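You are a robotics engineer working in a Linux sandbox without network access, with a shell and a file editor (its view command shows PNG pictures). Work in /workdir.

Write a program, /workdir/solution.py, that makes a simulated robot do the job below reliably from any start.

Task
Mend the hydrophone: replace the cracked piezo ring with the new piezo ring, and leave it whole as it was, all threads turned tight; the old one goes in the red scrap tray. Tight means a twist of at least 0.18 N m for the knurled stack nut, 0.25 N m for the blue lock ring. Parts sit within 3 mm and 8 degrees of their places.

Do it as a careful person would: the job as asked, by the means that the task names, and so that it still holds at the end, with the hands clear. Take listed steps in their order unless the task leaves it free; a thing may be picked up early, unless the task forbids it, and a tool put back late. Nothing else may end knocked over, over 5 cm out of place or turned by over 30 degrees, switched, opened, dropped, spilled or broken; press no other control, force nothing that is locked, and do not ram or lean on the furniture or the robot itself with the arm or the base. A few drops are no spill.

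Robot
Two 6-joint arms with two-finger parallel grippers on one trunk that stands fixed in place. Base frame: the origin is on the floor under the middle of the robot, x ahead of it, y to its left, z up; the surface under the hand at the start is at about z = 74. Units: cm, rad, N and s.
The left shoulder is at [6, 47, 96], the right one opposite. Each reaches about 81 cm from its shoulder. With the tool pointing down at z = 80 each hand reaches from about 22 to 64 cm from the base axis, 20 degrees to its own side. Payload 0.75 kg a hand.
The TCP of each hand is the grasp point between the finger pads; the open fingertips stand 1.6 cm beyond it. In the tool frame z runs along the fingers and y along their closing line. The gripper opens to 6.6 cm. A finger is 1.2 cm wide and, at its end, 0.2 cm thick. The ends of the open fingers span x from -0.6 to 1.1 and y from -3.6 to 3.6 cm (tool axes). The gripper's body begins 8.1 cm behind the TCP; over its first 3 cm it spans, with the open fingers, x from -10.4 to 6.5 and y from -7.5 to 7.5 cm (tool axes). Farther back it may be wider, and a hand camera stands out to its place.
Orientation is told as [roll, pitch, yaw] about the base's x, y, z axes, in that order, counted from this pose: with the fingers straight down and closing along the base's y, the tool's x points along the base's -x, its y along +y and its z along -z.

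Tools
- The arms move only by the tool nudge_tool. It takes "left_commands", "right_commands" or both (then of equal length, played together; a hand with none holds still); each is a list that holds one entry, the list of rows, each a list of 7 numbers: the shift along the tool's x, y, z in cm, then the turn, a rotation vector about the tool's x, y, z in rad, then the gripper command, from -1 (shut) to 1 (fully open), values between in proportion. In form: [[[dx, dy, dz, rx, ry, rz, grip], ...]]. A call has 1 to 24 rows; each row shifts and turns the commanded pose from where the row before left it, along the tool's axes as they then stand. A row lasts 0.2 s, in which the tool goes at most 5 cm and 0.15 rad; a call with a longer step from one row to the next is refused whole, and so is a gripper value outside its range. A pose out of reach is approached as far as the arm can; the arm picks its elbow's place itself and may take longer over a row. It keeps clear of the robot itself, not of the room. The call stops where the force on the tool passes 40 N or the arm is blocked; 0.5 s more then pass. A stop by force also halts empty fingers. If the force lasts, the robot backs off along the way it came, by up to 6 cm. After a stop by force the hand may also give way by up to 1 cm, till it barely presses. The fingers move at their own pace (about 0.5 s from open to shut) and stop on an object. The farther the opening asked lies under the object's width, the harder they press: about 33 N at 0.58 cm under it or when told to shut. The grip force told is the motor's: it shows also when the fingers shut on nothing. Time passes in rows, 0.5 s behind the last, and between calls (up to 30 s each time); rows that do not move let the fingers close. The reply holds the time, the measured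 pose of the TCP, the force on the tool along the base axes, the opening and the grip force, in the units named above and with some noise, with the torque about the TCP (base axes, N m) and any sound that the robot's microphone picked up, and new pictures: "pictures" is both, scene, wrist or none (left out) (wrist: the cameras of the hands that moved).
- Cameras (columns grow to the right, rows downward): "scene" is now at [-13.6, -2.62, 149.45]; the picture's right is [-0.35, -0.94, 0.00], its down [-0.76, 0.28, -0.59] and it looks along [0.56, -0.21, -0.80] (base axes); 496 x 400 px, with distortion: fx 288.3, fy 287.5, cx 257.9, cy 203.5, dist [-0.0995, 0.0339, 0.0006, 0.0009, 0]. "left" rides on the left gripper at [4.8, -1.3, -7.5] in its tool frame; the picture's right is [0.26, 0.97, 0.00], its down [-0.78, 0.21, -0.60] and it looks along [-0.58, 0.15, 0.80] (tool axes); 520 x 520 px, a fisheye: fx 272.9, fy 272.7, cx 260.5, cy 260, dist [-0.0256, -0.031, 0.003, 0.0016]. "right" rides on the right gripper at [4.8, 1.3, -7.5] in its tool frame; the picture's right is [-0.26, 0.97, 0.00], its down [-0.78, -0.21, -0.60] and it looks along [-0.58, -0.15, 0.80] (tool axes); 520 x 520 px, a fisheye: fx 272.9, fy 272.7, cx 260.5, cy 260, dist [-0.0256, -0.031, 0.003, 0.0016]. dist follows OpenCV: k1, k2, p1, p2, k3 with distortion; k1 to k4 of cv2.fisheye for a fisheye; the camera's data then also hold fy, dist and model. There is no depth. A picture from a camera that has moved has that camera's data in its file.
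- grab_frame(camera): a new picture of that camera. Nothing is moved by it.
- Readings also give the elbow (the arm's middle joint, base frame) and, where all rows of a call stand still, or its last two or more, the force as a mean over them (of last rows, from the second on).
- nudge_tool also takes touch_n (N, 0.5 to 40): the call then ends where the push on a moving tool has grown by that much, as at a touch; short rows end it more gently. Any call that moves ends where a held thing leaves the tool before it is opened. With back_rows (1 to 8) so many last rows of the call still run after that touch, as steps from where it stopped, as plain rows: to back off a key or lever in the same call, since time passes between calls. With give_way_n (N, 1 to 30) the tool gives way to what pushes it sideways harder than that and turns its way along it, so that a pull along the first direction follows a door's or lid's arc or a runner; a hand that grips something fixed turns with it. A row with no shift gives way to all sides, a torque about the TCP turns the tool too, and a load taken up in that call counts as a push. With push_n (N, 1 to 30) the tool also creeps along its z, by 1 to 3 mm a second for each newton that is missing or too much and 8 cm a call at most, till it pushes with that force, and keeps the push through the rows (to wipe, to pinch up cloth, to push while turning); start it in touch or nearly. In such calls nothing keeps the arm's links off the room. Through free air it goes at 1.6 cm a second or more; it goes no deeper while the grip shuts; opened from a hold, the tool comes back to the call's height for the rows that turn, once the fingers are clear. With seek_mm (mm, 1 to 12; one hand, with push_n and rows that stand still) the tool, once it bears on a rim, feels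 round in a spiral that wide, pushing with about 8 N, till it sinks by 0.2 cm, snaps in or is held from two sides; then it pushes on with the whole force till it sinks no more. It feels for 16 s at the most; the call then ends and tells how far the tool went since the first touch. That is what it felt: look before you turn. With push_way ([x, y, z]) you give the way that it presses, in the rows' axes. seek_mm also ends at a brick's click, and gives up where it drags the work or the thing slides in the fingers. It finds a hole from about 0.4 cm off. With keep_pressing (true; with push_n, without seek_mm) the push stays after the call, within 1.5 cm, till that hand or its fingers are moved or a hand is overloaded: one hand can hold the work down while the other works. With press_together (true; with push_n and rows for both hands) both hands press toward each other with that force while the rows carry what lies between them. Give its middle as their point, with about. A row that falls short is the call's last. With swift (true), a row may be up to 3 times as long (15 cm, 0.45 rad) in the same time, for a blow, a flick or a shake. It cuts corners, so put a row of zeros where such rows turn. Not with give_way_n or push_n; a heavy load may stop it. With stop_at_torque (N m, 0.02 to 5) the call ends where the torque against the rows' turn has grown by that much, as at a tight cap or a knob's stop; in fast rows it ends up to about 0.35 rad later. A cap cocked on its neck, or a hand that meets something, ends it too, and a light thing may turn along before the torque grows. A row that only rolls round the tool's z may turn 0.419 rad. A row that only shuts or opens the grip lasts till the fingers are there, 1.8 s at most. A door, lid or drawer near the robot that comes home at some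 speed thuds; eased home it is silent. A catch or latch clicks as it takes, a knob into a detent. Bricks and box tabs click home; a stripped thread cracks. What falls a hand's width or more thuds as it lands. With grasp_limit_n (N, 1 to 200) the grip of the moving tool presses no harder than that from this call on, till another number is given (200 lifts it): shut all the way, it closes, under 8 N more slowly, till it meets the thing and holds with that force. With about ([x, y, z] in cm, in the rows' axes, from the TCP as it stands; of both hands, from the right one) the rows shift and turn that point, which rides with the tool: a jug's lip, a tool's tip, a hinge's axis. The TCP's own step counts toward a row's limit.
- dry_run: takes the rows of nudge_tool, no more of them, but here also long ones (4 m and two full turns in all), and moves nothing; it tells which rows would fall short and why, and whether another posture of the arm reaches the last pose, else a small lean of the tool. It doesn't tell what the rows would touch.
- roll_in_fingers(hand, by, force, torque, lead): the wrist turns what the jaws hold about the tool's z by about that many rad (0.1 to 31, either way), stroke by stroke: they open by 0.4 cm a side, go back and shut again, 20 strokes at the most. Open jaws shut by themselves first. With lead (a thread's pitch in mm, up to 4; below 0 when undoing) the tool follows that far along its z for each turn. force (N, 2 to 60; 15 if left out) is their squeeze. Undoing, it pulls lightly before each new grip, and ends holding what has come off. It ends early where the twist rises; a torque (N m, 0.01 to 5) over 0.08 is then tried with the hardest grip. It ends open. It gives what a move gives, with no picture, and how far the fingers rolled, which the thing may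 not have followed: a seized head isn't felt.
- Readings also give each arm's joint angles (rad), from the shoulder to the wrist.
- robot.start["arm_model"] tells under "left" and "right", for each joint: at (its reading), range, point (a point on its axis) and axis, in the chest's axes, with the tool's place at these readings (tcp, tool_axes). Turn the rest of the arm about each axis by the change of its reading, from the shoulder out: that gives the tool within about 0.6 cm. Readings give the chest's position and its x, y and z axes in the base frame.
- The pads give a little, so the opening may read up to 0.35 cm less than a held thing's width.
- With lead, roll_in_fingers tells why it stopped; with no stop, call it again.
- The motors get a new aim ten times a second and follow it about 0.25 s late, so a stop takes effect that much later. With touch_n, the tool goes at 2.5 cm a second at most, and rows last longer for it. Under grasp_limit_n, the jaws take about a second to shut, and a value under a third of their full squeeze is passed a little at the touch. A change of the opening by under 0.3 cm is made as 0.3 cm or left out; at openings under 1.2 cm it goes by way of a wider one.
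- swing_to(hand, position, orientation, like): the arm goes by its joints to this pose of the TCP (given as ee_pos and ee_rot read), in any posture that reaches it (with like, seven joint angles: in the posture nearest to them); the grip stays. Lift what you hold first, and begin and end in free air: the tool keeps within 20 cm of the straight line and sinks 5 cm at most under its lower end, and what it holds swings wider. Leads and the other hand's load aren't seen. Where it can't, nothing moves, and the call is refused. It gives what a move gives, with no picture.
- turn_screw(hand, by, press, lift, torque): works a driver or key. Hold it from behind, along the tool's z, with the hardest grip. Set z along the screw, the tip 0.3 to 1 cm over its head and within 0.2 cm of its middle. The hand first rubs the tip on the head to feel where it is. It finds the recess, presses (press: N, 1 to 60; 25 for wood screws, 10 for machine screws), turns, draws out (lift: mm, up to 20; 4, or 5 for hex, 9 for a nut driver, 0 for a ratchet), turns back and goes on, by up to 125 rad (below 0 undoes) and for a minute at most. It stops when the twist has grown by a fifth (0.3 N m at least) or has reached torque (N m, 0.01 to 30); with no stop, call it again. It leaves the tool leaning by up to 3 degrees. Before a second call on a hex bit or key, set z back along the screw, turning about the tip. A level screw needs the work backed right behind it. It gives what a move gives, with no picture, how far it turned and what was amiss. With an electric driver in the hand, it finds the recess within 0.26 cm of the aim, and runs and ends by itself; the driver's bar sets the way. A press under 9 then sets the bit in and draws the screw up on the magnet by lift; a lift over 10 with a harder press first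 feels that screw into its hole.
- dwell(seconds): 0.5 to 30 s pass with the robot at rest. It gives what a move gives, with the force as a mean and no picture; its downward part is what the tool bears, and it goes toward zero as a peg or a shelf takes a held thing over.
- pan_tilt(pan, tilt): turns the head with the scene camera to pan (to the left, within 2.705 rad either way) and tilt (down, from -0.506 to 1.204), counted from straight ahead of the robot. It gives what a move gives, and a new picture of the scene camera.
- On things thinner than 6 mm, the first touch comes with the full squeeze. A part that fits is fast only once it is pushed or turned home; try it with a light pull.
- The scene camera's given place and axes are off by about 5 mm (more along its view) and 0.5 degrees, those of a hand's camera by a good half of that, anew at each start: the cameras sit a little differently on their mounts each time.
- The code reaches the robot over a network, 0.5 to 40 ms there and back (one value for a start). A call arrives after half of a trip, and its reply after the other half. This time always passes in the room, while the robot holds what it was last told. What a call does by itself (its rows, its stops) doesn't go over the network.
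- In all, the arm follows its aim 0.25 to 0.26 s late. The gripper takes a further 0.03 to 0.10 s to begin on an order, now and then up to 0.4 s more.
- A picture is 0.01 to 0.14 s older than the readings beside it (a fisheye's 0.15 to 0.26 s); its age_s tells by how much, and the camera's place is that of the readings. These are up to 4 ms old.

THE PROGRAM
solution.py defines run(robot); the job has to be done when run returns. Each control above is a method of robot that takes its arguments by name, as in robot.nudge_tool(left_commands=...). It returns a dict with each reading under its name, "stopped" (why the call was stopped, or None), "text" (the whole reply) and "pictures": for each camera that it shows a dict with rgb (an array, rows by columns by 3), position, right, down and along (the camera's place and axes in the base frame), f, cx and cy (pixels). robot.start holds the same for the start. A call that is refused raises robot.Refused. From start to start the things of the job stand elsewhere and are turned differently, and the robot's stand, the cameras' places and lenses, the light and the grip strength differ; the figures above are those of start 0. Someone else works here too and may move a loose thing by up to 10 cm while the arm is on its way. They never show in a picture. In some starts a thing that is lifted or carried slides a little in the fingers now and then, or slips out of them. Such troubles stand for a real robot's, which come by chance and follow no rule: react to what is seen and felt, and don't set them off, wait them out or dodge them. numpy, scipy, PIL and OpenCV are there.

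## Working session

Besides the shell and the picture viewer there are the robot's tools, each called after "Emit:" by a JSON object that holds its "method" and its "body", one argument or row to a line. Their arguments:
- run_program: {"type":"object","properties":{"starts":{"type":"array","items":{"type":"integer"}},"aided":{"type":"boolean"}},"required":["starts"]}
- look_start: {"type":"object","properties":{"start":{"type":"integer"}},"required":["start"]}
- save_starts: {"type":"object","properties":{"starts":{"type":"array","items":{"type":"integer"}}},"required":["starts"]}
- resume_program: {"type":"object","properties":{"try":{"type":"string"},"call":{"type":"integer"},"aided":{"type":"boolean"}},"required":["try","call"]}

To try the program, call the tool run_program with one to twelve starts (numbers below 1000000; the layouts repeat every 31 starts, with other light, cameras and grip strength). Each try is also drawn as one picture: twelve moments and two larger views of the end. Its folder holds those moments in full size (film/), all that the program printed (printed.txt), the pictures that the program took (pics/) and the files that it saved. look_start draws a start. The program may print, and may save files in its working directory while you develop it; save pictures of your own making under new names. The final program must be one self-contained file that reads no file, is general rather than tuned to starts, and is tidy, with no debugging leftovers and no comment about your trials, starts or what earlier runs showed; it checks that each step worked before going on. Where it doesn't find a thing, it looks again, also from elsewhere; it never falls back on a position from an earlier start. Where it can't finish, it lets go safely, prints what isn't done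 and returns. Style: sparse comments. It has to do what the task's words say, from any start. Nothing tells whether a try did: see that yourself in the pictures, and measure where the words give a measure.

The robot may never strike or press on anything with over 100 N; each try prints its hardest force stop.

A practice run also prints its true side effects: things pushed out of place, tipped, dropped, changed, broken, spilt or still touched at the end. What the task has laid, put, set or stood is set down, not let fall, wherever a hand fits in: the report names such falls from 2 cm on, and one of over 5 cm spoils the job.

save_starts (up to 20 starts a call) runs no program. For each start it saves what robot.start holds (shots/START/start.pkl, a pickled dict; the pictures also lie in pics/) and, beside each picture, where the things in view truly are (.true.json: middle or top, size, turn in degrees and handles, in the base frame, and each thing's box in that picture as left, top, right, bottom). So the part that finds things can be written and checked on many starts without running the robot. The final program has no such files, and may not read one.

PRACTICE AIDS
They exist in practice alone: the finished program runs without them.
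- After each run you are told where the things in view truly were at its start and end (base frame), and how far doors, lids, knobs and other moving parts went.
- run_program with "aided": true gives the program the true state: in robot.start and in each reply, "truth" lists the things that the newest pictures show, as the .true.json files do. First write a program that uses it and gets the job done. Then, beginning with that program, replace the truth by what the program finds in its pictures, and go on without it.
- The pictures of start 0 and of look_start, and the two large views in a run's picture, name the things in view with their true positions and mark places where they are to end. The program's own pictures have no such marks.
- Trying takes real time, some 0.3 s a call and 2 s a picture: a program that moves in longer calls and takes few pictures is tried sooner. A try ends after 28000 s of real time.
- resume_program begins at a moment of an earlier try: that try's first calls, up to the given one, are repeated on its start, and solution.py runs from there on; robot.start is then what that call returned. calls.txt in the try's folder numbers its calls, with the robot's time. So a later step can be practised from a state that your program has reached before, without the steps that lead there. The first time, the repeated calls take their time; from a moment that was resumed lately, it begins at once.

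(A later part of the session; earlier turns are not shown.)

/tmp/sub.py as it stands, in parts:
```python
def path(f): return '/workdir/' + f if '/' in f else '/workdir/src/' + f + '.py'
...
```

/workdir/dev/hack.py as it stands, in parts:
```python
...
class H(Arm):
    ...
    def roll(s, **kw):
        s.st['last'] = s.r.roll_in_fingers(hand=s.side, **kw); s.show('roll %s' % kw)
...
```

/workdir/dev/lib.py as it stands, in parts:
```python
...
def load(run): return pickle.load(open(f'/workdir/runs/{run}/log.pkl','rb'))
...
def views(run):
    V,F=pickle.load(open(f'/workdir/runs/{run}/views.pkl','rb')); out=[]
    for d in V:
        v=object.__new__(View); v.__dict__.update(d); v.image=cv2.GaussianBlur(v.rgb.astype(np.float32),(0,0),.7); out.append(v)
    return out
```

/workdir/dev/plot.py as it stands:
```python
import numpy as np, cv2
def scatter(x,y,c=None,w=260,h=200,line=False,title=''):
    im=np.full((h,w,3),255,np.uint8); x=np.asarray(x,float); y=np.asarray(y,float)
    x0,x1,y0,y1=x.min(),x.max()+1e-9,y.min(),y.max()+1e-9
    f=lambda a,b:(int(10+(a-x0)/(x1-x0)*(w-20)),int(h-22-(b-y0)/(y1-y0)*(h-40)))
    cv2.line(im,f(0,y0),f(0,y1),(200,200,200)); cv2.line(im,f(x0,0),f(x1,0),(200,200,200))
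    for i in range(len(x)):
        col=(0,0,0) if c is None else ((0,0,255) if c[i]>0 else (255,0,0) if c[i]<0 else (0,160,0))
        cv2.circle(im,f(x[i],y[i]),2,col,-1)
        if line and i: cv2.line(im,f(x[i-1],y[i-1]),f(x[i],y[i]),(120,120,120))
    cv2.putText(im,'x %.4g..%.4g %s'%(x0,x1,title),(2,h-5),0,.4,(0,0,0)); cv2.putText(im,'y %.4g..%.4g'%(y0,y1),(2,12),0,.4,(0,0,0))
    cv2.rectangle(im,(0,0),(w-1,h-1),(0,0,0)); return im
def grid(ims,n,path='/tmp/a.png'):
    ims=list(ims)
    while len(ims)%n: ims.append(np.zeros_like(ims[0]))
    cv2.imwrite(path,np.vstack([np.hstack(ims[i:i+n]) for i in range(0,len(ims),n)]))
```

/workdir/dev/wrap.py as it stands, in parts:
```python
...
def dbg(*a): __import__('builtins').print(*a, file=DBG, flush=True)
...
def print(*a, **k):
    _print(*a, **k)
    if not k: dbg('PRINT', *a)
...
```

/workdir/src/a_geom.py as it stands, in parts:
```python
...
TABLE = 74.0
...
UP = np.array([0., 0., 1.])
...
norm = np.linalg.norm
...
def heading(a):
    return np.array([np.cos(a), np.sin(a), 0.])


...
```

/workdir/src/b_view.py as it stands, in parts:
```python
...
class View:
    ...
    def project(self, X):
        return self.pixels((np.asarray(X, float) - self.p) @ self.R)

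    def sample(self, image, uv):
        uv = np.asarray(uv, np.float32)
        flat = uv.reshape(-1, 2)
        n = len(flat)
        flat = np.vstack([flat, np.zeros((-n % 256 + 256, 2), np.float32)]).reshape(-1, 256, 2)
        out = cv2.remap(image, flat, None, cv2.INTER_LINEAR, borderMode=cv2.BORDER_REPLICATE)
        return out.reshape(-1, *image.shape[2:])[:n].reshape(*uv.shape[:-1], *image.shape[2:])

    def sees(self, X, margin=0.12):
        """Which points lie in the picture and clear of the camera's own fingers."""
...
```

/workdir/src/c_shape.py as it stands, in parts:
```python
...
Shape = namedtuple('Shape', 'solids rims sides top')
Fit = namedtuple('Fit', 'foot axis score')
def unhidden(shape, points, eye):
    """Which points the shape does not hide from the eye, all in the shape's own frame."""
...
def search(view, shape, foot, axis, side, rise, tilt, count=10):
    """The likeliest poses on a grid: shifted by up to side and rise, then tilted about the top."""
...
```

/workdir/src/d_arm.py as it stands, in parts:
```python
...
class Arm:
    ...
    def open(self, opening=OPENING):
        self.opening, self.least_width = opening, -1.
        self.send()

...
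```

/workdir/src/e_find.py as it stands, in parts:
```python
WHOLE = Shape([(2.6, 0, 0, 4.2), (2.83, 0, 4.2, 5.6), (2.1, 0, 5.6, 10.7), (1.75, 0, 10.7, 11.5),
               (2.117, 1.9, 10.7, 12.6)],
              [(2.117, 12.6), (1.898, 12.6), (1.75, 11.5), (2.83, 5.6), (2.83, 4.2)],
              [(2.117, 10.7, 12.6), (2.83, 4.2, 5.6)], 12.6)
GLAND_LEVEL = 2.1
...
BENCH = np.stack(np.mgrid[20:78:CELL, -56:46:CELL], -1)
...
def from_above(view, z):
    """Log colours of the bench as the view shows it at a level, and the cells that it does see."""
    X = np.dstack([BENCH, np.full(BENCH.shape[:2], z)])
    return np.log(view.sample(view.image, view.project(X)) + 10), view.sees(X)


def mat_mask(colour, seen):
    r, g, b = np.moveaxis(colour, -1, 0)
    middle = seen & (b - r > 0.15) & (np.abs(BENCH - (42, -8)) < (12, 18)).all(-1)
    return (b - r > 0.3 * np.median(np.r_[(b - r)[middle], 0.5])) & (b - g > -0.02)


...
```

```bash
cd /workdir; cat src/m_job* src/n_main*; cat dev/wrap.py dev/g4.py dev/mk.sh dev/sum.sh
```

```text
AIM = np.array([0.12, 0.12, 0.3])


class Assembly(Turning):
    """Taking the hydrophone apart and putting it together again."""

    def see_top(self, part):
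        """Look at the hydrophone from above; true if the part sits on top of it."""
        arm, level = self.worker, TABLE + part.seat
        arm.opening = max(arm.opening, part.opening)
        for height, turn in ((2.5, 0), (4, 0.5), (3, -0.5)):
            p = self.foot + (max(STUD_TOP, part.seat + part.height) + height) * UP
            self.go(arm, p, tool(self.square + turn))
            view = arm.look()
            fit = locate(view, part.shape, at(self.foot, level), 1.5 if turn else 1., 0.8 if part.thread else 0.4)
            loose = part.undone or part.askew
            if fit and -0.9 < fit.foot[2] - level < (1.1 if loose else 0.9):
                part.foot = standing(view, part.shape, fit, level, 0.45 if loose or part.height > 2 else 1.)
                self.foot = at(part.foot, TABLE)
                return True
        return False

    def on_top(self, part):
        """True if a part sits on top of the hydrophone. A tall one is seen there; discs look alike, and are felt."""
        if part.height > 2:
            return self.see_top(part)
        arm, R = self.worker, tool(self.square)
        arm.opening = OPENING
        self.go(arm, self.foot + (STUD_TOP + 3) * UP, R)
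        if not self.holding:
            self.see_hydrophone(arm.look())
        arm.opening, part.foot = part.opening, self.foot + part.seat * UP
        felt = self.close_on(arm, part, part.foot + 0.6 * part.height * UP, R, TABLE + STUD_TOP + 0.7)
        if felt:
            self.let_go()
        self.rise(arm)
        return felt

    def comes_up(self, pull):
        """Pull on what is gripped, by aiming that far above it; true if it gives."""
        arm, p = self.worker, self.worker.p
        reply = arm.shift(p + pull * UP, step=0.4)
        if arm.p[2] - p[2] > 0.45 * pull or reply.get('heard') == 'pop':
            return True
        arm.relax()
        return False

    def lift_clear(self, part):
        arm, top = self.worker, TABLE + (CAP_TOP if part.shape is CAGE else STUD_TOP)
        level = max(top + 1 + part.skirt + part.hang[2], arm.p[2] + 0.5)
        arm.shift(at(self.foot, level) - arm.R @ part.hang * [1, 1, 0], step=0.8)

    def take_off(self, part):
        if part not in self.stack:
            return
        self.hold()
        arm = self.worker
        if not self.see_top(part):
            raise Trouble(f'the {part.name} is not in sight')
        if part.thread:
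            self.unscrew(part, max(0.7, part.thread.turns + 0.35 - part.undone))
        if part.thread is NUT_THREAD:
            part.hang, self.held = part.grip, (arm, part)
        else:
            if part.thread:
                arm.open()
                arm.shift(self.foot + (WHOLE.top - 1) * UP, tool(self.square))
            if not self.grasp(arm, part, tool(self.square)):
                raise Trouble(f'the {part.name} could not be gripped')
        if not any(map(self.comes_up, (2., 2.7, 3.3) if part.shape is CAP else (1.3,))):
            raise Trouble(f'the {part.name} does not come off')
        self.stack.remove(part)
        part.askew = False
        self.lift_clear(part)
        self.park(part)

    def find_cracked(self):
        """The cracked ring is the darker of the two, seen from the side by both hands."""
        arm, rings, contrast = self.worker, (self.stack[0], self.stack[2]), 0.
        self.hold()
        if not self.see_top(self.stack[-1]):
            raise Trouble('the stack is not in sight')
        self.go(arm, self.foot + (STUD_TOP + 2.5) * UP - 3.5 * heading(self.square), tool(self.square))
        for view, foot in ((arm.look(), self.foot), (self.holder.look(), self.foot + self.parallax)):
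            side = foot + 1.42 * np.array([heading(bearing(view.p - foot) + a) for a in np.linspace(-0.8, 0.8, 17)])
            X = np.array([side + (ring.seat + 0.6) * UP for ring in rings])
            seen = view.sees(X).all(0)
            if seen.sum() > 5:
                lower, upper = np.median(view.sample(view.image, view.project(X[:, seen])).mean(-1), 1)
                contrast += np.log((lower + 5) / (upper + 5))
        if abs(contrast) < 0.15:
            raise Trouble('the two piezo rings look alike')
        return rings[int(contrast > 0)]

    def line_up(self, part):
        """See the held part beside the hydrophone's top; gives that top and the pose that sets the part upright."""
        arm, tall = self.worker, part.height > 2
        shape, seat = (self.stack[-1].shape, self.stack[-1].seat) if tall else (flange(self.stack), 0.)
        level = max(STUD_TOP, seat + shape.top)
        inward = np.sign(self.square - arm.facing(self.foot))
        for turn in np.arange(0.45 * tall, 1.5, 0.3):
            yaw = self.window(part.thread)[1] if part.thread is NUT_THREAD else self.square + inward * turn
            beside = self.foot + (level + 1.8 + part.skirt) * UP + (part.radius + 1.8) * heading(yaw)
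            if arm.reaches(at(beside, CRUISE) + part.grip, tool(yaw)):
                break
        self.bring(beside, tool(yaw))
        view, axis = arm.look(), UP
        foot = arm.p + arm.R @ part.hang
        held = locate(view, part.shape, foot, 0.6, 0.4, 0.12)
        base = locate(view, shape, self.foot + seat * UP, 0.8, 0.3)
        if held:
            lean = held.axis - UP
            axis = unit(UP + lean * max(0, 1 - 0.1 / (part.height * norm(lean) + 1e-6)))
            foot = standing(view, part.shape, held, foot[2], 0.35) + part.height * (UP - axis)
            part.hang = (foot - arm.p) @ arm.R
        if base:
            self.foot = at(standing(view, shape, base, TABLE + seat), TABLE)
        return self.foot + level * UP, upright(axis).T @ arm.R

    def wiggle(self, p, R, radius):
        """Bear down at p while spiralling outward, so that a hole that was just missed is found."""
        arm, p = self.worker, p - 0.2 * UP
        way = arm.line(p, R, 0.3)
        for r in radius * np.sqrt(np.linspace(0, 1, int(300 * radius ** 2))[1:]):
            way += arm.line(p + r * heading(r * TURN / 0.11), R, 1., way[-1])
        arm.follow(arm.pressing(way, 3.5))

    def lower(self, part, top, R):
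        """Let the held part down from the hydrophone's top; gives how far above its seat it ends."""
        arm, stride = self.worker, 0.7
        seated = at(top, TABLE + part.seat) - R @ part.hang
        above = top[2] + part.skirt - TABLE - part.seat
        arm.settle(seated + (above + 0.5) * UP, R, AIM, tries=3)
        while above > 0.3:
            aim = max(above - stride, -0.5)
            arm.shift(seated + aim * UP, R, 0.4)
            above, stride = arm.p[2] - seated[2], 1.3
            if above > max(aim + 0.45, 0.3):
                self.wiggle(seated + above * UP, R, 0.3)
                if arm.p[2] - seated[2] > above - 0.25:
                    break
                seated, above = at(arm.p, seated[2]), arm.p[2] - seated[2]
        return arm.p[2] - seated[2]

    def press_home(self):
        """Push what is gripped down firmly; true if it then stands a light pull."""
        arm = self.worker
        for force in (27, 33):
            p, R = arm.p, arm.R
            for depth in np.arange(1.6, 5, 0.6):
                if arm.shift(p - depth * UP, R, 0.5, may_stop=True)['stopped'] or arm.push > force:
                    break
            arm.shift(arm.p, R, 1.)
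            if not self.comes_up(0.5):
                return True
        return False

    def start_nut(self, part, top, R):
        """Find the stud with the nut and give it its first stroke; true if it then stands a pull."""
        arm = self.worker
        last, first = self.window(part.thread)
        p = top - R @ part.hang
        arm.settle(p + 0.5 * UP, R, 0.75 * AIM)
        self.wiggle(p - 0.1 * UP, R, 0.27)
        way = arm.orbit(at((p + arm.p) / 2, arm.p[2] - 0.15), first, last - first, 0.25, -0.08)
        self.turn(part, arm.pressing(way, 2), swift=True, stop_at_torque=0.15)
        part.undone += (self.yaw - first) / TURN
        return not self.comes_up(1.1)

    def set_on(self, part):
        """Fetch a part and seat it, or start it on its thread."""
        self.fetch(part)
        for _ in range(4):
            top, R = self.line_up(part)
            part.undone = part.thread.turns if part.thread else 0.
            if part.thread is NUT_THREAD:
                seated = self.start_nut(part, top, R)
            elif part.shape is CAP:
                seated = self.lower(part, top, R) < 1 and self.press_home()
            else:
                seated = self.lower(part, top, R) < 0.45
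            if seated:
                self.stack.append(part)
                self.let_go()
                return
            self.lift_clear(part)
        raise Trouble(f'the {part.name} does not go on')

    def put_on(self, part):
        if part.askew:
            self.take_off(part)
        if part not in self.stack:
            self.set_on(part)
        else:
            self.hold()
            if not self.on_top(part):
                self.lose(part, self.foot)
                raise Trouble(f'the {part.name} has fallen off')
            self.see_top(part)
        if part.thread:
            self.tighten(part)
        if not self.see_top(part) and not self.on_top(part):
            raise Trouble(f'the {part.name} does not sit in its place')

    def tray_spot(self, part):
        """The middle of the tray's floor, or the nearest point in the tray that a hand gets to."""
        shifts = [np.array([x, y, z]) for z in (0, 0.6, 1.2) for x in (0, -1.5, 1.5, -3, 3) for y in (0, -1.5, 1.5)]
        for shift in sorted(shifts, key=lambda shift: norm(shift * [1, 1, 4])):
            spot = self.tray.middle + TRAY_FLOOR * UP + rotation(self.tray.angle * UP) @ shift
            if self.passage(part, spot)[0]:
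                return spot
        raise Trouble('the scrap tray is out of reach')

    def scrap(self, part):
        self.see_tray()
        part.opening = part.width + 1.2
        self.carry(part, self.tray_spot(part))
        part.foot[2] = TABLE + TRAY_FLOOR
        view = self.look_at(part.foot)
        tray, fit = find_tray(view, self.mat) or self.tray, locate(view, part.shape, part.foot, 2., 0.8)
        if not fit or clearance(at(fit.foot, TABLE)[None], 0, [tray_block(tray)]) > 0:
            raise Trouble(f'the {part.name} does not lie in the tray')


class Job(Assembly):
    """The steps in their order, each tried again if it fails."""

    def __init__(self, robot):
        super().__init__(robot)
        self.parts, self.cracked = self.stack[:], None
        self.undone = ['the new piezo ring is not fitted', 'the hydrophone is not closed and tight',
                       'the cracked ring is not in the scrap tray']

    def set_up(self):
        self.unhold()
        self.lying, self.gland = [], None
        self.find_all()
        self.choose_station()
        self.bring_to_station()
        self.stage(self.new, 1.2)
        self.hold()

    def free_hands(self):
        """Lay down what is carried and lift the hands clear; gives a part that has slipped out, and where."""
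        arm, part = self.held or (None, None)
        place = arm and arm.p
        if part and part not in self.stack and arm.width > part.width - 0.6:
            if gap(arm.p, self.foot) < 1.5 and not self.comes_up(1.3):
                self.stack.append(part)
                part.askew = not part.thread
            else:
                arm.shift(arm.p + max(0.5, CRUISE - arm.p[2] - part.hang @ arm.R[2]) * UP, step=1.)
                self.park(part) if arm is self.worker else self.lay(part.foot, arm.R)
            part = None
        self.held = None
        for arm in self.arms:
            if not (self.holding and arm is self.holder):
                arm.relax()
                arm.open(min(OPENING, max(arm.opening, arm.width + 1.7)))
                self.rise(arm)
        return part, place

    def fell_back(self, part):
        """True if a lost part has come down on the hydrophone, where it is then taken to sit askew."""
        tall = part.height > 2
        if tall or part.seat and abs(part.seat - stack_top(self.stack)) < 0.1:
            part.askew = gap(self.lost[part], self.foot) < (3 if tall else 10)
            part.askew = part.askew and self.on_top(part)
        return part.askew

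    def recover(self, trouble):
        """Empty the hands, let the hydrophone stand up straight, and find what has been dropped."""
        part, place = self.free_hands()
        if not isinstance(trouble, Dropped):
            self.unhold()
        if part:
            self.lose(part, place)
        for part in list(self.lost):
            if self.fell_back(part):
                del self.lost[part]
                self.stack.append(part)
            else:
                self.regain(part, self.lost[part])

    def attempt(self, step, *arguments):
        last = None
        for _ in range(6):
            try:
                if last:
                    print(f'Trying again: {last}.')
                    self.recover(last)
                return step(*arguments)
            except Trouble as trouble:
                last = trouble
        raise last

    def open_up(self):
        for part in self.parts[:-3:-1]:
            self.attempt(self.take_off, part)
        self.cracked = self.attempt(self.find_cracked)
        self.new.seat = self.cracked.seat
        for part in self.stack[self.stack.index(self.cracked):][::-1]:
            self.attempt(self.take_off, part)

    def close_up(self):
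        self.attempt(self.put_on, self.new)
        self.undone.pop(0)
        for part in self.parts[self.parts.index(self.cracked) + 1:]:
            self.attempt(self.put_on, part)
        self.undone.pop(0)

    def clear_away(self):
        self.attempt(self.unhold)
        try:
            self.attempt(self.scrap, self.cracked)
            self.undone.pop(0)
        finally:
            self.attempt(self.put_back)

    def withdraw(self):
        for step in (self.free_hands, self.unhold, *(partial(self.go_home, arm) for arm in self.arms)):
            try:
                step()
            except Trouble as trouble:
                print(f'While letting go: {trouble}.')


def run(robot):
    job = Job(robot)
    try:
        job.attempt(job.set_up)
        job.open_up()
        job.close_up()
        job.clear_away()
    except Exception as trouble:
        print(f'Stopped: {trouble}.')
    job.withdraw()
    print('Not done: ' + '; '.join(job.undone) + '.' if job.undone else 'The hydrophone is mended.')


import pickle, time, traceback, sys, os, io
np.set_printoptions(precision=2, suppress=True, linewidth=220)
T0 = time.time()
DBG = open('dbg.txt', 'w')
def dbg(*a): __import__('builtins').print(*a, file=DBG, flush=True)
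class Logged:
    def __init__(s, robot, base=0):
        s._r = robot; s.start = robot.start; s.Refused = robot.Refused; s.log = [('start', {}, robot.start)]; s.base = base; s.truth = {}
    @property
    def n(s): return s.base + len(s.log) - 1
    def __getattr__(s, name):
        f = getattr(s._r, name)
        def g(**kw):
            t0 = time.time(); r = f(**kw); r['wall'] = time.time() - t0; s.log.append((name, kw, r)); s.truth.update(truths(r))
            if r.get('stopped') or r.get('heard'): dbg('   !! #%d' % s.n, str(r.get('stopped')).replace('; the commanded pose is now the measured one', ''), r.get('heard'))
            return r
        return g
    def save(s): pickle.dump(s.log, open('log.pkl', 'wb'))
def truths(r): return {t['name'] + ('*' if t['name'] == 'piezo ring' and t['centre'][2] > 78 else ''): t for t in r.get('truth', []) if 'centre' in t}
def tr(r, *keys):
    return '; '.join('%s %s y%d t%d' % (n.split()[-1] if 'piezo' not in n else n[:7], t['centre'], t['yaw'], t['tilt']) for n, t in truths(r).items() if any(k in n for k in keys or ('hydrophone b', 'hydrophone c', 'lock', 'cage', 'nut', 'insul', 'electr', 'piezo r')))
def show(a, tag=''):
    dbg('  ', tag, '#%d' % a.link.robot.n, a.side[0], a.p, 'yaw %.0f' % np.degrees(bearing(-a.R[:, 0])), 'F', a.reading('wrist_force'), 'T', a.reading('ft_torque'), 'w', a.width)
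VIEWS = []; FITS = []; JOB = []
def hook(owner, name, after):
    f = owner[name] if isinstance(owner, dict) else getattr(owner, name)
    def g(*a, **k):
        r = f(*a, **k); after(r, *a, **k); return r
    if isinstance(owner, dict): owner[name] = g
    else: setattr(owner, name, g)
def light(v):
    v = copy(v); del v.image; return v
def _fit(r, view, shape, foot, *a):
    if r is None: r = Fit(foot, UP, 0.)
    FITS.append((light(view), shape, r, getattr(view, 'n', JOB[0].link.robot.n)))
    dbg('     fit #%d' % FITS[-1][3], 'h%.1f' % shape.top, r.foot, 'tilt', np.degrees(r.axis[:2]).round(1) if r.axis[2] > .5 else 'SIDE %.0f' % np.degrees(bearing(r.axis)), 's %.2f' % r.score)
def _look(v, a): v.n = a.link.robot.n; v.side = a.side; v.truth = truths(a.link.reply); VIEWS.append(light(v))
hook(globals(), 'locate', _fit); hook(globals(), 'locate_toppled', _fit); hook(Arm, 'look', _look)
hook(globals(), 'fit_mount', lambda r, a, v: dbg('   mount %.2f' % a.mount_score, a.side, a.eye))
hook(globals(), 'fit_joints', lambda r, a: dbg('   joints', a.side, r[0], r[1].round(1), np.degrees(a.offset)))
hook(globals(), 'find_gland', lambda r, *a: dbg('   gland', r and round(np.degrees(r)), tr(JOB[0].link.reply, 'body')))
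hook(globals(), 'find_tray', lambda r, *a: dbg('   tray', r, tr(JOB[0].link.reply, 'tray')))
hook(globals(), 'find_strays', lambda r, *a: dbg('   strays', *r[:4]))
hook(globals(), 'make_plan', lambda r, *a: dbg('   plan', r.worker.side, r.station, round(np.degrees(r.heading)), r.margin, 'via', r.route[1], 'spots', *[p[:2] for p in r.spots]))
_print = print
def print(*a, **k):
    _print(*a, **k)
    if not k: dbg('PRINT', *a)
hook(Arm, 'grip', lambda r, a, *k: show(a, 'grip' if r else 'GRIP FAILED'))
class Pk(pickle.Pickler):
    def persistent_id(s, o):
        if isinstance(o, Link): return 'link'
        for n in ('CAP', 'CAGE', 'NUT_THREAD', 'RING_THREAD'):
            if o is globals()[n]: return n
        if type(o) in (Shape, Mat, Tray, Plan): return (type(o).__name__, *o)
        if type(o) in (Arm, Part, Kinematics, Job): return None
    def reducer_override(s, o):
        if type(o) in (Arm, Part, Kinematics, Job): return (dict, ((('__class', type(o).__name__), ('__dict', o.__dict__)),))
        return NotImplemented
def thaw(o, seen):
    if id(o) in seen: return seen[id(o)]
    if isinstance(o, dict) and '__class' in o:
        x = seen[id(o)] = object.__new__(globals()[o['__class']]); x.__dict__.update({k: thaw(v, seen) for k, v in o['__dict'].items()}); return x
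    if type(o) is tuple: return tuple(thaw(v, seen) for v in o)
    if type(o) is list: return [thaw(v, seen) for v in o]
    if isinstance(o, Plan): return Plan(*[thaw(v, seen) for v in o])
    return o
def checkpoint(job, name):
    r = job.link.robot; job.t = job.link.reply['t']; job.n = r.n; job.step = name; [a.motors for a in job.arms]
    Pk(open('ck_%d.pkl' % r.n, 'wb')).dump(job); dbg('== %s done #%d t=%.0f real %.0f calls %.0f' % (name, r.n, job.t, time.time() - T0, sum(x[2].get('wall', 0) for x in r.log)), tr({'truth': list(r.truth.values())}, 'body'))
def begin(robot):
    if robot.start['t'] == 0:
        JOB.append(Job(Logged(robot))); return JOB[0]
    import glob
    for f in sorted(glob.glob('/workdir/runs/*/ck_*.pkl'), key=os.path.getmtime)[::-1]:
        link = Link(Logged(robot)); u = pickle.Unpickler(open(f, 'rb'))
        u.persistent_load = lambda i: link if i == 'link' else globals()[i] if isinstance(i, str) else globals()[i[0]](*i[1:])
        job = thaw(u.load(), {})
        if abs(job.t - robot.start['t']) < 0.3 and all(norm(a.kin.forward(a.solved[1])[0] - a.read_pose()[0]) < 0.3 for a in job.arms):
            link.robot.base = job.n; dbg('resumed', f, job.step); JOB.append(job); return job
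    raise Exception('no checkpoint')
def finish(job):
    job.link.robot.save()
    light = lambda v: {k: x for k, x in v.__dict__.items() if k != 'image'}
    pickle.dump(([light(v) for v in VIEWS], [(light(v), tuple(s), tuple(f), n) for v, s, f, n in FITS]), open('views.pkl', 'wb'))
def steps(robot, table, first=id):
    job = begin(robot); first(job); names = [n for n, _ in table]; t0 = time.time()
    try:
        for name, f in table[names.index(job.step) + 1 if hasattr(job, 'step') else 0:]:
            f(job); checkpoint(job, name)
    except Exception:
        dbg(traceback.format_exc()); print(traceback.format_exc()[-200:]); checkpoint(job, getattr(job, 'step', None))
    finally:
        finish(job); dbg('real %.0f s' % (time.time() - t0))
KEY = {'new piezo ring': 'piezo ring', 'lower piezo ring': 'piezo', 'upper piezo ring': 'piezo', 'brass electrode': 'electr', 'green insulator': 'insul', 'stack nut': 'stack nut', 'black cap': 'phone cap', 'yellow cage': 'cage'}
def tru(j, *k): return tr(j.link.reply, *k)
def near(j, part, a):
    return tr({'truth': [t for t in j.link.reply.get('truth', []) if gap(t.get('centre', (0, 0)), a.p) < 3 and KEY[part.name] in t['name'] and abs(t['centre'][2] - a.p[2] + part.grip[2] - part.height / 2) < 1 + part.skirt * 5]})
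def body(j): return tru(j, 'hydrophone b')[5:]
hook(Assembly, 'line_up', lambda r, j, part, *a: dbg('   lined up', part.name, r[0], 'hang', part.hang, 'tilt', np.degrees(rotvec(r[1] @ j.worker.R.T)).round(1), near(j, part, j.worker)))
hook(Assembly, 'find_cracked', lambda r, j: dbg('   cracked', r.name, tru(j, 'cracked')))
def _shift(r, a, p, *k, **o):
    j = JOB[0]; h = j.held; dbg('     shift #%d' % a.link.robot.n, 'to', p, 'off', a.p - p, 'F', a.reading('wrist_force'), h and near(j, h[1], a), body(j)[-7:])
hook(Arm, 'shift', _shift)
hook(Assembly, 'wiggle', lambda r, j, p, *k: dbg('     WIGGLE #%d' % j.link.robot.n, 'off', j.worker.p - p, 'F', j.worker.reading('wrist_force'), near(j, j.held[1], j.worker), body(j)[-7:]))
hook(Assembly, 'comes_up', lambda r, j, pull: dbg('     comes_up', pull, r))
hook(Assembly, 'lower', lambda r, j, part, *k: dbg('   lowered', part.name, 'to %.2f' % r))
hook(Arm, 'settle', lambda r, a, p, *k, **o: dbg('     settle #%d' % a.link.robot.n, r, a.p - p, 'bias', a.bias))
hook(Turning, 'turn', lambda r, j, part, way, **o: dbg('     turn #%d' % j.link.robot.n, 'u %.2f' % part.undone, 'yaw %.2f' % j.yaw, r, j.worker.p, 'Tz', j.worker.twist, 'Fz', j.worker.push, j.worker.width, tru(j, 'stack nut' if part.thread is NUT_THREAD else 'lock'), body(j)))
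hook(Turning, 'twist', lambda r, j, part: dbg('   TWIST', part.name, r, 'u %.2f' % part.undone, 'idle %.2f' % np.median(j.idle_twists)))
def _lay(r, j, spot, R): dbg('   laid', j.lying[-1].name, j.lying[-1].foot)
hook(Handling, 'lay', _lay)
def name(j):
    j.cracked = j.attempt(j.find_cracked); j.new.seat = j.cracked.seat
def off(i): return lambda j: (j.cracked is None or i >= j.parts.index(j.cracked)) and j.attempt(j.take_off, j.parts[i])
def on(i): return lambda j: i >= j.parts.index(j.cracked) and j.attempt(j.put_on, j.new if j.parts[i] is j.cracked else j.parts[i])
TABLE_ = [('setup', lambda j: j.attempt(j.set_up)), ('off6', off(6)), ('off5', off(5)), ('name', name)]
TABLE_ += [('off%d' % i, off(i)) for i in range(4, -1, -1)] + [('on%d' % i, on(i)) for i in range(7)]
TABLE_ += [('unhold', lambda j: j.attempt(j.unhold)), ('scrap', lambda j: j.attempt(j.scrap, j.cracked)), ('back', lambda j: j.attempt(j.put_back)), ('home', Job.withdraw)]
def run(robot):
    dbg(time.ctime()); steps(robot, TABLE_); dbg(time.ctime())
#!/bin/bash
cd /workdir; if [ -n "$1" ]; then cat src/*.py dev/wrap.py dev/$1.py > solution.py; else cat src/*.py > solution.py; fi; python -c "exec(open('/workdir/solution.py').read().replace(\"open('dbg.txt', 'w')\",'None'))" && wc -l solution.py
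#!/bin/bash
for d in /workdir/runs/$1*; do echo "#### $(basename $d)"; grep -h "^==\|PRINT\|!!\|WIGGLE\|TWIST\|cracked\|plan\|FAILED\|lowered\|Error\|UTC\| 2026$" $d/dbg.txt | grep -v "torque grew\|lined\|laid\|shift" | sed 's/ calls [0-9]*//; s/ body \[/ [/' | cut -c1-${2:-170}; done
```

```bash
cd /workdir; cat dev/lib.py | head -80; cat /tmp/sub.py; ls runs | tail -30; grep -n "" runs/041_start35/dbg.txt | sed -n 1,140p | grep -v "settle\|fit #" | cut -c1-220
```

```text
import sys, pickle, glob, json, os
sys.path.insert(0,'/workdir/dev')
for f in sorted(glob.glob(os.environ.get('SRC', '/workdir/src') + '/*.py')): exec(compile(open(f).read(), f, 'exec'))
from plot import grid, scatter
np.set_printoptions(precision=3, suppress=True, linewidth=200)
def load(run): return pickle.load(open(f'/workdir/runs/{run}/log.pkl','rb'))
def start(s): return pickle.load(open(f'/workdir/shots/{s}/start.pkl','rb'))
def readpose(r,side): return np.array(r[side+'_ee_pos'],float), Rotation.from_euler('xyz', r[side+'_ee_rot']).as_matrix() @ DOWN
def shots(run):
    last=None
    for i,(n,k,r) in enumerate(load(run)):
        if 'left_ee_pos' in r: last=r
        for c,p in r.get('pictures',{}).items():
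            if c!='scene': yield i,c,p,last,r,n
def crop(v,uv,marks=(),size=400,pad=25,gamma=.7):
    lo=np.maximum(uv.min(0)-pad,0); hi=uv.max(0)+pad; s=int(min(max(hi-lo),v.rgb.shape[0])); c=(lo+hi)/2; o=np.clip((c-s/2).astype(int),0,np.array(v.rgb.shape[1::-1])-s)
    im=(255*(v.rgb[o[1]:o[1]+s,o[0]:o[0]+s,::-1]/255.)**gamma).astype(np.uint8); k=size/s
    im=cv2.resize(im,(size,size),interpolation=cv2.INTER_CUBIC)
    for pts,col in marks:
        for q in pts: cv2.circle(im,tuple((((q-o+.5)*k-.5)*16).astype(int).tolist()),16,col,-1,cv2.LINE_AA,4)
    return im
MOUNT0={'right':(np.array([4.82,1.26,-7.41]),rotation([-0.448,-0.583,1.759])),'left':(np.array([4.8,-1.3,-7.37]),rotation([-0.544,-0.419,1.265]))}
OFF1={'left':rad([-1.0, 0.233, 0.096, 2.776, -0.297, -2.022]),'right':rad([0.065, 0.422, -0.251, 0.06, -0.443, 0.433])}
def joints(K,r,side): p,R=readpose(r,side); return K.inverse(p+R@PAD,R,np.array(r[side+'_joint angles'])[K.used])[0]
def posed(K,pic,r,side,off,m=np.zeros(6)):
    v=View(pic); v.q=joints(K,r,side); P,R=K.forward(v.q+off); v.p=P+R@(MOUNT0[side][0]+m[:3]); v.R=R@MOUNT0[side][1]@rotation(m[3:]); v.hand=(P,R,r[side+'_grip_width']); return v
def truths(r): return {t['name']:t for t in r.get('truth',[]) if 'centre' in t}
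def draw(v,shape,f,size=400,text='',pad=14):
    P,T=outline(shape,f.foot,f.axis,v); uv=v.project(P@upright(f.axis).T+f.foot) if len(P) else v.project(f.foot)[None]
    im=crop(v,uv,[(uv,(0,0,255))],size,pad); cv2.putText(im,text+' %.2f'%f.score,(2,14),0,.5,(0,0,0),3); cv2.putText(im,text+' %.2f'%f.score,(2,14),0,.5,(0,255,255)); return im
def views(run):
    V,F=pickle.load(open(f'/workdir/runs/{run}/views.pkl','rb')); out=[]
    for d in V:
        v=object.__new__(View); v.__dict__.update(d); v.image=cv2.GaussianBlur(v.rgb.astype(np.float32),(0,0),.7); out.append(v)
    return out
def path(f): return '/workdir/' + f if '/' in f else '/workdir/src/' + f + '.py'
def sub(f, a, b, n=1):
    f = path(f); s = open(f).read(); assert s.count(a) == n, (f, a, s.count(a)); open(f, 'w').write(s.replace(a, b))
def between(f, a, b, new):
    f = path(f); s = open(f).read(); i = s.index(a); j = s.index(b, i); open(f, 'w').write(s[:i] + new + s[j:])
039_start17
039_start18
039_start19
039_start2
039_start43
039_start46
039_start5
039_start8
040_start1
040_start14
040_start16
040_start18
040_start19
040_start33
040_start40
040_start42
040_start44
040_start48
040_start5
040_start8
041_start1
041_start34
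041_start35
041_start36
041_start37
041_start38
041_start40
041_start41
041_start45
041_start8
1:Mon Dec 28 07:59:09 2026
2:   tray Tray(middle=array([42.09, -5.34, 74.  ]), angle=np.float32(1.4801364)) 
3:   strays [51.    2.75 74.  ]
4:   mount 1.00 left [ 4.64 -1.35 -8.74]
10:   joints left [37.11  9.05 74.  ] [ 4.3  1.6 11.9  1.   0.4] [-0.47 -0.25 -0.15  1.   -0.31  7.09]
16:   joints left [37.72  8.72 74.  ] [3.7 0.5 1.7 0.2 0.8] [ 0.65 -0.09 -0.17 -1.68 -1.59  6.12]
17:   tray Tray(middle=array([43.26, -6.01, 74.  ]), angle=np.float32(1.4801368)) tray [42.4, -5.7, 75.2] y-95 t0
18:   strays [52.  2. 74.]
20:   plan right [33. -2. 74.] -97 2.0 via [35.36  3.36 74.  ] spots [ 31.   -12.25] [ 31.   -19.75] [ 32.25 -26.  ] [ 37.25 -19.75] [ 42.25 -17.25] [ 38.5 -26. ] [ 43.5 -23.5] [ 48.5  -17.25]
23:     shift #21 to [37.71  8.71 80.1 ] off [ 0.12 -0.06  0.06] F [0.0, -1.9, 3.2] None -102 t0
25:   grip #23 l [37.68  8.74 78.74] yaw -56 F [-5.3, 5.3, 1.3] T [-0.2, 0.15, -0.02] w 5.61
26:   mount 1.00 right [ 4.93  1.56 -9.2 ]
37:   joints right [33.46 -0.99 74.  ] [0.4 0.6 9.3 0.6 0.5 0.6 0.9 0.6 0.5 0.6] [-0.37 -0.41  0.15  0.93  1.15  0.86]
48:   joints right [33.53 -0.91 74.  ] [0.6 0.6 0.3 0.4 0.6 0.7 0.6 0.6 0.6 0.6] [-0.26 -0.32 -0.01  0.67  1.04  0.31]
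49:   gland None body [34.6, -1.3, 79.5] y-101 t0
50:PRINT Trying again: the hydrophone does not stand as planned.
51:   tray Tray(middle=array([42.16, -7.48, 74.  ]), angle=np.float32(-1.4601392)) 
52:   strays [51.    2.75 74.  ]
58:   joints right [33.52 -1.02 74.  ] [0.6 0.5 0.8 0.5 0.9] [-0.21 -0.34  0.    0.55  1.19  0.19]
64:   joints right [33.52 -1.02 74.  ] [0.6 0.5 0.8 0.5 0.9] [-0.22 -0.34  0.01  0.56  1.19  0.2 ]
65:   tray Tray(middle=array([42.19, -7.31, 74.  ]), angle=np.float32(-1.4640609)) tray [42.4, -7.6, 75.2] y-84 t0
66:   strays [52.  2. 74.]
68:   plan right [31. -3. 74.] -99 2.0 via [32.26 -2.01 74.  ] spots [ 31.  -13.5] [ 31. -21.] [ 37.25 -21.  ] [ 33.5  -27.25] [ 42.25 -18.5 ] [ 39.75 -26.  ] [ 48.5  -17.25] [ 46.  -23.5]
71:     shift #74 to [33.51 -1.04 80.1 ] off [-0.34  0.09  0.02] F [1.9, 1.6, 1.1] None -101 t0
73:   grip #76 r [33.47 -1.07 78.88] yaw 60 F [-2.6, -6.3, 1.7] T [-0.08, -0.27, -0.03] w 5.6
80:   joints right [31.43 -2.67 74.  ] [0.6 0.6 0.3 1.  0.8 0.7] [-0.22 -0.35 -0.02  0.57  1.23  0.28]
87:   joints right [31.43 -2.67 74.  ] [0.6 0.6 0.3 1.  0.8 0.6] [-0.22 -0.35 -0.01  0.56  1.22  0.27]
88:   gland 350 body [32.6, -3.0, 79.5] y-102 t0
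91:     shift #96 to [31.44 -2.72 80.1 ] off [0.01 0.03 0.16] F [-0.3, -0.9, 2.7] None -102 t0
93:   grip #99 r [31.25 -2.76 78.67] yaw 15 F [2.0, 4.7, -0.7] T [-0.31, -0.01, -0.06] w 5.59
95:   gland 80 body [32.1, -1.9, 79.5] y-13 t0
101:   joints left [32.37 -2.7  74.  ] [0.5 0.8 0.5 0.5 0.3] [ 0.55 -0.13 -0.11 -1.45 -1.55  6.22]
107:   joints left [32.36 -2.7  74.  ] [0.5 0.7 0.5 0.4 0.4] [ 0.56 -0.13 -0.11 -1.46 -1.55  6.22]
111:   grip #122 r [50.92  2.47 74.68] yaw 32 F [-7.0, -9.3, 3.2] T [0.11, -0.05, 0.03] w 2.65
113:     shift #124 to [ 46.2  -23.47  74.39] off [-0.08  0.25  0.24] F [-4.5, -4.7, 5.9] piezo r [46.0, -23.4, 74.7] y-60 t0 y-13 t0
114:   laid new piezo ring [ 45.92 -23.24  74.  ]
116:   gland 80 body [32.1, -1.9, 79.5] y-13 t0
119:   grip #132 l [32.46  0.42 75.72] yaw 79 F [-1.7, 3.0, 2.6] T [-0.07, 0.13, -0.22] w 1.15
120:== setup done #133 t=241 real 429 calls 366 body [32.1, -2.0, 79.5] y-10 t0
124:     turn #138 u 0.00 yaw 1.95 False [31.64 -2.6  78.7 ] Tz -0.1 Fz -1.6 5.59 ring [32.0, -2.7, 78.9] y50 t0 [32.1, -2.0, 79.5] y-9 t0
125:     turn #139 u 0.17 yaw 1.95 False [31.61 -2.54 78.75] Tz -0.14 Fz -5.0 5.6 ring [32.0, -2.7, 78.9] y109 t0 [32.1, -2.0, 79.5] y-9 t0
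126:     turn #140 u 0.34 yaw 1.94 False [31.71 -2.69 78.85] Tz -0.15 Fz -6.3 5.53 ring [32.0, -2.7, 79.0] y169 t0 [32.2, -2.0, 79.5] y-9 t0
127:     turn #141 u 0.50 yaw 1.95 False [31.7  -2.65 78.87] Tz -0.07 Fz -4.3 5.6 ring [32.1, -2.7, 79.0] y-134 t0 [32.2, -2.0, 79.5] y-10 t0
128:     turn #142 u 0.67 yaw 1.94 False [31.7  -2.64 78.95] Tz -0.18 Fz -6.4 5.59 ring [32.1, -2.7, 79.0] y-74 t0 [32.2, -2.0, 79.5] y-10 t0
129:     turn #143 u 0.84 yaw 1.95 False [31.73 -2.63 78.92] Tz -0.09 Fz -3.2 5.54 ring [32.1, -2.7, 79.1] y-14 t0 [32.2, -2.0, 79.5] y-10 t0
130:     turn #144 u 1.00 yaw 1.95 False [31.73 -2.62 78.86] Tz -0.07 Fz -4.2 5.6 ring [32.1, -2.7, 79.1] y46 t0 [32.2, -2.0, 79.5] y-10 t0
131:     turn #145 u 1.17 yaw 1.95 False [31.75 -2.6  78.96] Tz -0.1 Fz -3.1 5.56 ring [32.1, -2.7, 79.1] y105 t0 [32.2, -2.0, 79.5] y-10 t0
132:     turn #146 u 1.34 yaw 1.95 False [31.68 -2.38 79.02] Tz -0.11 Fz -4.2 5.54 ring [32.1, -2.7, 79.2] y165 t0 [32.2, -2.0, 79.5] y-10 t0
133:     turn #147 u 1.51 yaw 1.94 False [31.72 -2.57 79.24] Tz -0.11 Fz -1.2 5.61 ring [32.1, -2.7, 79.2] y-135 t0 [32.2, -2.0, 79.5] y-10 t0
134:     turn #148 u 1.67 yaw 1.94 False [31.76 -2.65 79.12] Tz -0.14 Fz -4.8 5.56 ring [32.2, -2.8, 79.2] y-76 t0 [32.3, -2.0, 79.5] y-10 t0
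135:     turn #149 u 1.84 yaw 1.94 False [31.74 -2.54 79.22] Tz -0.11 Fz -2.8 5.57 ring [32.1, -2.8, 79.3] y-17 t0 [32.3, -2.0, 79.5] y-10 t0
136:     turn #150 u 2.01 yaw 1.94 False [31.79 -2.61 79.31] Tz -0.15 Fz -1.9 5.61 ring [32.2, -2.7, 79.3] y43 t0 [32.3, -2.0, 79.5] y-10 t0
137:     turn #151 u 2.18 yaw 1.95 False [31.73 -2.43 79.27] Tz -0.11 Fz -2.5 5.53 ring [32.2, -2.7, 79.3] y102 t0 [32.3, -2.0, 79.5] y-10 t0
138:     turn #152 u 2.34 yaw 1.94 False [31.7  -2.5  79.44] Tz -0.08 Fz -4.4 5.59 ring [32.1, -2.8, 79.4] y162 t0 [32.3, -2.0, 79.5] y-10 t0
139:     turn #153 u 2.51 yaw 1.94 False [31.79 -2.67 79.4 ] Tz -0.13 Fz -3.3 5.61 ring [32.2, -2.7, 79.4] y-139 t0 [32.3, -2.0, 79.5] y-9 t0
140:     turn #154 u 2.68 yaw 1.94 False [31.81 -2.62 79.37] Tz -0.12 Fz -3.0 5.54 ring [32.2, -2.7, 79.4] y-80 t0 [32.3, -2.0, 79.5] y-9 t0
```

```bash
cd /workdir; cat > /tmp/a.py <<'E'
exec(open('/workdir/dev/lib.py').read())
V=views('041_start35')
vs=[v for v in V if 24<v.n<50]
print([v.n for v in vs])
foot=np.array([33.53,-0.91,74.])
ims=[]
for v in vs[:12]:
    ims.append(cv2.resize(v.rgb[:,:,::-1],(330,330)))
grid(ims,4)
E
python /tmp/a.py; cat dev/plot.py | head -20
```

```text
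[30, 32, 34, 36, 38, 40, 42, 44, 46, 48]
import numpy as np, cv2
def scatter(x,y,c=None,w=260,h=200,line=False,title=''):
    im=np.full((h,w,3),255,np.uint8); x=np.asarray(x,float); y=np.asarray(y,float)
    x0,x1,y0,y1=x.min(),x.max()+1e-9,y.min(),y.max()+1e-9
    f=lambda a,b:(int(10+(a-x0)/(x1-x0)*(w-20)),int(h-22-(b-y0)/(y1-y0)*(h-40)))
    cv2.line(im,f(0,y0),f(0,y1),(200,200,200)); cv2.line(im,f(x0,0),f(x1,0),(200,200,200))
    for i in range(len(x)):
        col=(0,0,0) if c is None else ((0,0,255) if c[i]>0 else (255,0,0) if c[i]<0 else (0,160,0))
        cv2.circle(im,f(x[i],y[i]),2,col,-1)
        if line and i: cv2.line(im,f(x[i-1],y[i-1]),f(x[i],y[i]),(120,120,120))
    cv2.putText(im,'x %.4g..%.4g %s'%(x0,x1,title),(2,h-5),0,.4,(0,0,0)); cv2.putText(im,'y %.4g..%.4g'%(y0,y1),(2,12),0,.4,(0,0,0))
    cv2.rectangle(im,(0,0),(w-1,h-1),(0,0,0)); return im
def grid(ims,n,path='/tmp/a.png'):
    ims=list(ims)
    while len(ims)%n: ims.append(np.zeros_like(ims[0]))
    cv2.imwrite(path,np.vstack([np.hstack(ims[i:i+n]) for i in range(0,len(ims),n)]))
```

View /tmp/a.png

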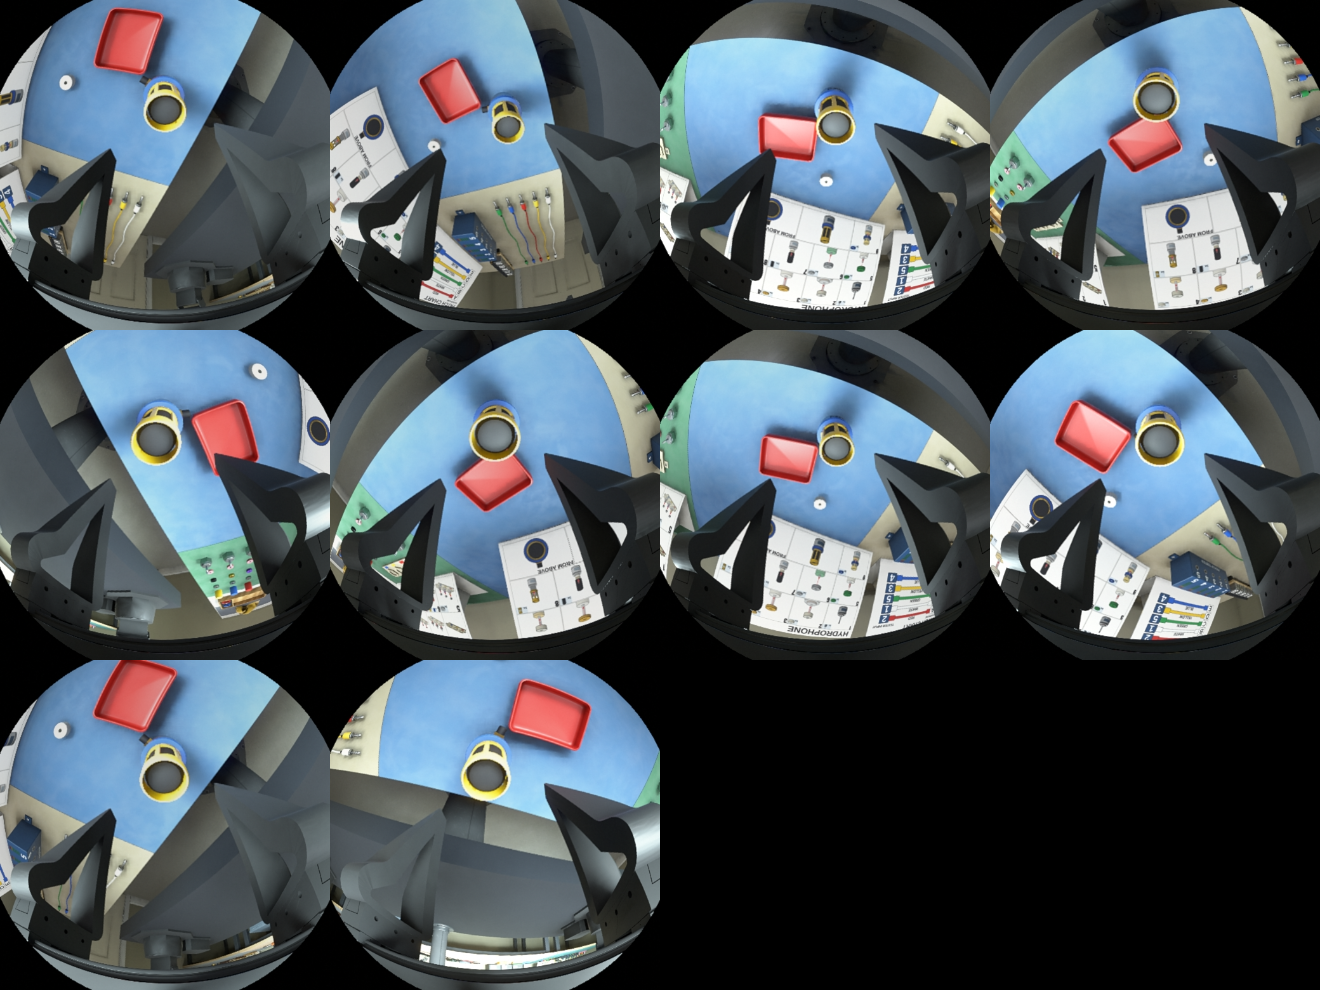

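```bash
cd /workdir; cat > /tmp/a.py <<'E'
exec(open('/workdir/dev/lib.py').read())
import re
def gl(views, foot, chan):
    angles = np.arange(180) * np.pi / 90
    X = foot + GLAND_LEVEL * UP + np.array([[r * heading(a) for r in (3.3, 3.6, 3.9)] for a in angles])
    merit, count = np.zeros(180), np.zeros(180)
    for view in views:
        seen = (view.sees(X) & unhidden(WHOLE, (X - foot).reshape(-1, 3), view.p - foot).reshape(180, 3)).all(1)
        light = np.log(chan(view.sample(view.image, view.project(X))) + 10).mean(1)
        seen = seen & np.roll(seen, 8) & np.roll(seen, -8)
        merit += seen * (np.minimum(np.roll(light, 8), np.roll(light, -8)) - light)
        count += seen
    merit = np.convolve(np.tile(merit / np.maximum(count, 1), 3), np.hanning(11) / 5, 'same')[180:360]
    k=merit.argmax(); m2=np.roll(merit,-k)[15:-15].max()
    return '%3d %.2f/%.2f'%(2*k, merit.max(), m2)
for run in sorted(glob.glob('/workdir/runs/04[01]*')):
    run=os.path.basename(run)
    V,F=pickle.load(open(f'/workdir/runs/{run}/views.pkl','rb'))
    L=open(f'/workdir/runs/{run}/dbg.txt').read().split('\n')
    i=next(i for i,l in enumerate(L) if 'gland' in l)
    foot=np.array(re.search(r'\[(.*?)\]',L[i-1]).group(1).split(),float)
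    ns=[]
    for l in L[i-2::-1]:
        if 'fit #' not in l: break
        ns.append(int(re.search(r'#(\d+)',l).group(1)))
    vs={}
    for d,s,f,n in F:
        if n in ns: vs[n]=d
    out=[]
    for d in vs.values():
        v=object.__new__(View); v.__dict__.update(d); v.image=cv2.GaussianBlur(v.rgb.astype(np.float32),(0,0),.7); out.append(v)
    print(run, len(out), gl(out,foot,lambda c:c[...,2]), '|', gl(out,foot,lambda c:c.max(-1)), L[i][:50])
E
python /tmp/a.py
```

```text
040_start1 6   6 0.85/0.04 |   6 0.85/0.04    gland 6 body [45.3, -8.1, 79.5] y-86 t0
040_start14 6  28 0.54/0.01 |  28 0.54/0.01    gland 28 body [38.3, -3.4, 79.5] y-64 t0
040_start16 6 326 0.66/0.03 | 326 0.66/0.03    gland 324 body [39.9, -4.9, 79.5] y-127 t0
040_start18 6 318 0.64/0.01 | 318 0.64/0.01    gland 318 body [41.9, -12.9, 79.5] y-134 t0
040_start19 6 322 0.62/0.03 | 322 0.62/0.03    gland 322 body [36.6, -15.1, 79.5] y-129 t0
040_start33 6  54 0.41/0.01 |  54 0.38/0.01    gland 54 body [45.3, -8.2, 79.5] y-34 t0Traceback (most recent call last):
  File "/tmp/a.py", line 18, in <module>
    V,F=pickle.load(open(f'/workdir/runs/{run}/views.pkl','rb'))
                    ~~~~^^^^^^^^^^^^^^^^^^^^^^^^^^^^^^^^^^^^^^^
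FileNotFoundError: [Errno 2] No such file or directory: '/workdir/runs/040_start40/views.pkl'
```

```bash
cd /workdir; cat > /tmp/b.py <<'E'
exec(open('/workdir/dev/lib.py').read())
rows=[]
for run in sorted(glob.glob('/workdir/runs/04[01]*')):
    run=os.path.basename(run)
    V,F=pickle.load(open(f'/workdir/runs/{run}/views.pkl','rb'))
    for d,s,f,n in F:
        s=Shape(*s); f=Fit(*f)
        if f.score<.5 or f.axis[2]<.9 or s.top not in (1.4,.8,1.,.9,7.): continue
        v=object.__new__(View); v.__dict__.update(d); v.image=cv2.GaussianBlur(v.rgb.astype(np.float32),(0,0),.7)
        top=f.foot+s.top*f.axis+0.65*s.solids[0][0]*np.array([heading(a) for a in np.arange(12)*np.pi/6])
        c=np.median(np.log(v.sample(v.image,v.project(top))+10),0)
        col,seen=from_above(v,TABLE); m=mat_mask(col,seen)&seen&(np.abs(BENCH-(42,-8))<(14,25)).all(-1)
        mat=np.median(col[m],0) if m.sum()>50 else np.zeros(3)
        rows.append((run,n,s.top,f.foot[2],v.side,c,mat,norm(f.foot-v.p),f.score))
pickle.dump(rows,open('/tmp/col.pkl','wb'))
E
python /tmp/b.py; cat > /tmp/c.py <<'E'
import pickle,numpy as np
np.set_printoptions(precision=2,suppress=True,linewidth=200)
R=pickle.load(open('/tmp/col.pkl','rb'))
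for h,name in ((1.4,'ring'),(.8,'brass'),(1.,'green'),(.9,'nut'),(7.,'cap')):
    for low in (True,False):
        r=[x for x in R if x[2]==h and (x[3]<76)==low]
        c=np.array([x[5] for x in r]); m=np.array([x[6] for x in r])
        def f(c): return np.c_[c[:,0]-c[:,1],c[:,2]-c[:,1],c.mean(1)]
        print(name,'mat' if low else 'top',len(r),'raw',np.percentile(f(c),[1,10,50,90,99],axis=0).T.round(2).tolist())
        print('      rel',np.percentile(f(c-m),[1,10,50,90,99],axis=0).T.round(2).tolist())
E
python /tmp/c.py
```

```text
Traceback (most recent call last):
  File "/tmp/b.py", line 5, in <module>
    V,F=pickle.load(open(f'/workdir/runs/{run}/views.pkl','rb'))
                    ~~~~^^^^^^^^^^^^^^^^^^^^^^^^^^^^^^^^^^^^^^^
FileNotFoundError: [Errno 2] No such file or directory: '/workdir/runs/040_start40/views.pkl'
Traceback (most recent call last):
  File "/tmp/c.py", line 3, in <module>
    R=pickle.load(open('/tmp/col.pkl','rb'))
                  ~~~~^^^^^^^^^^^^^^^^^^^^^
FileNotFoundError: [Errno 2] No such file or directory: '/tmp/col.pkl'
```

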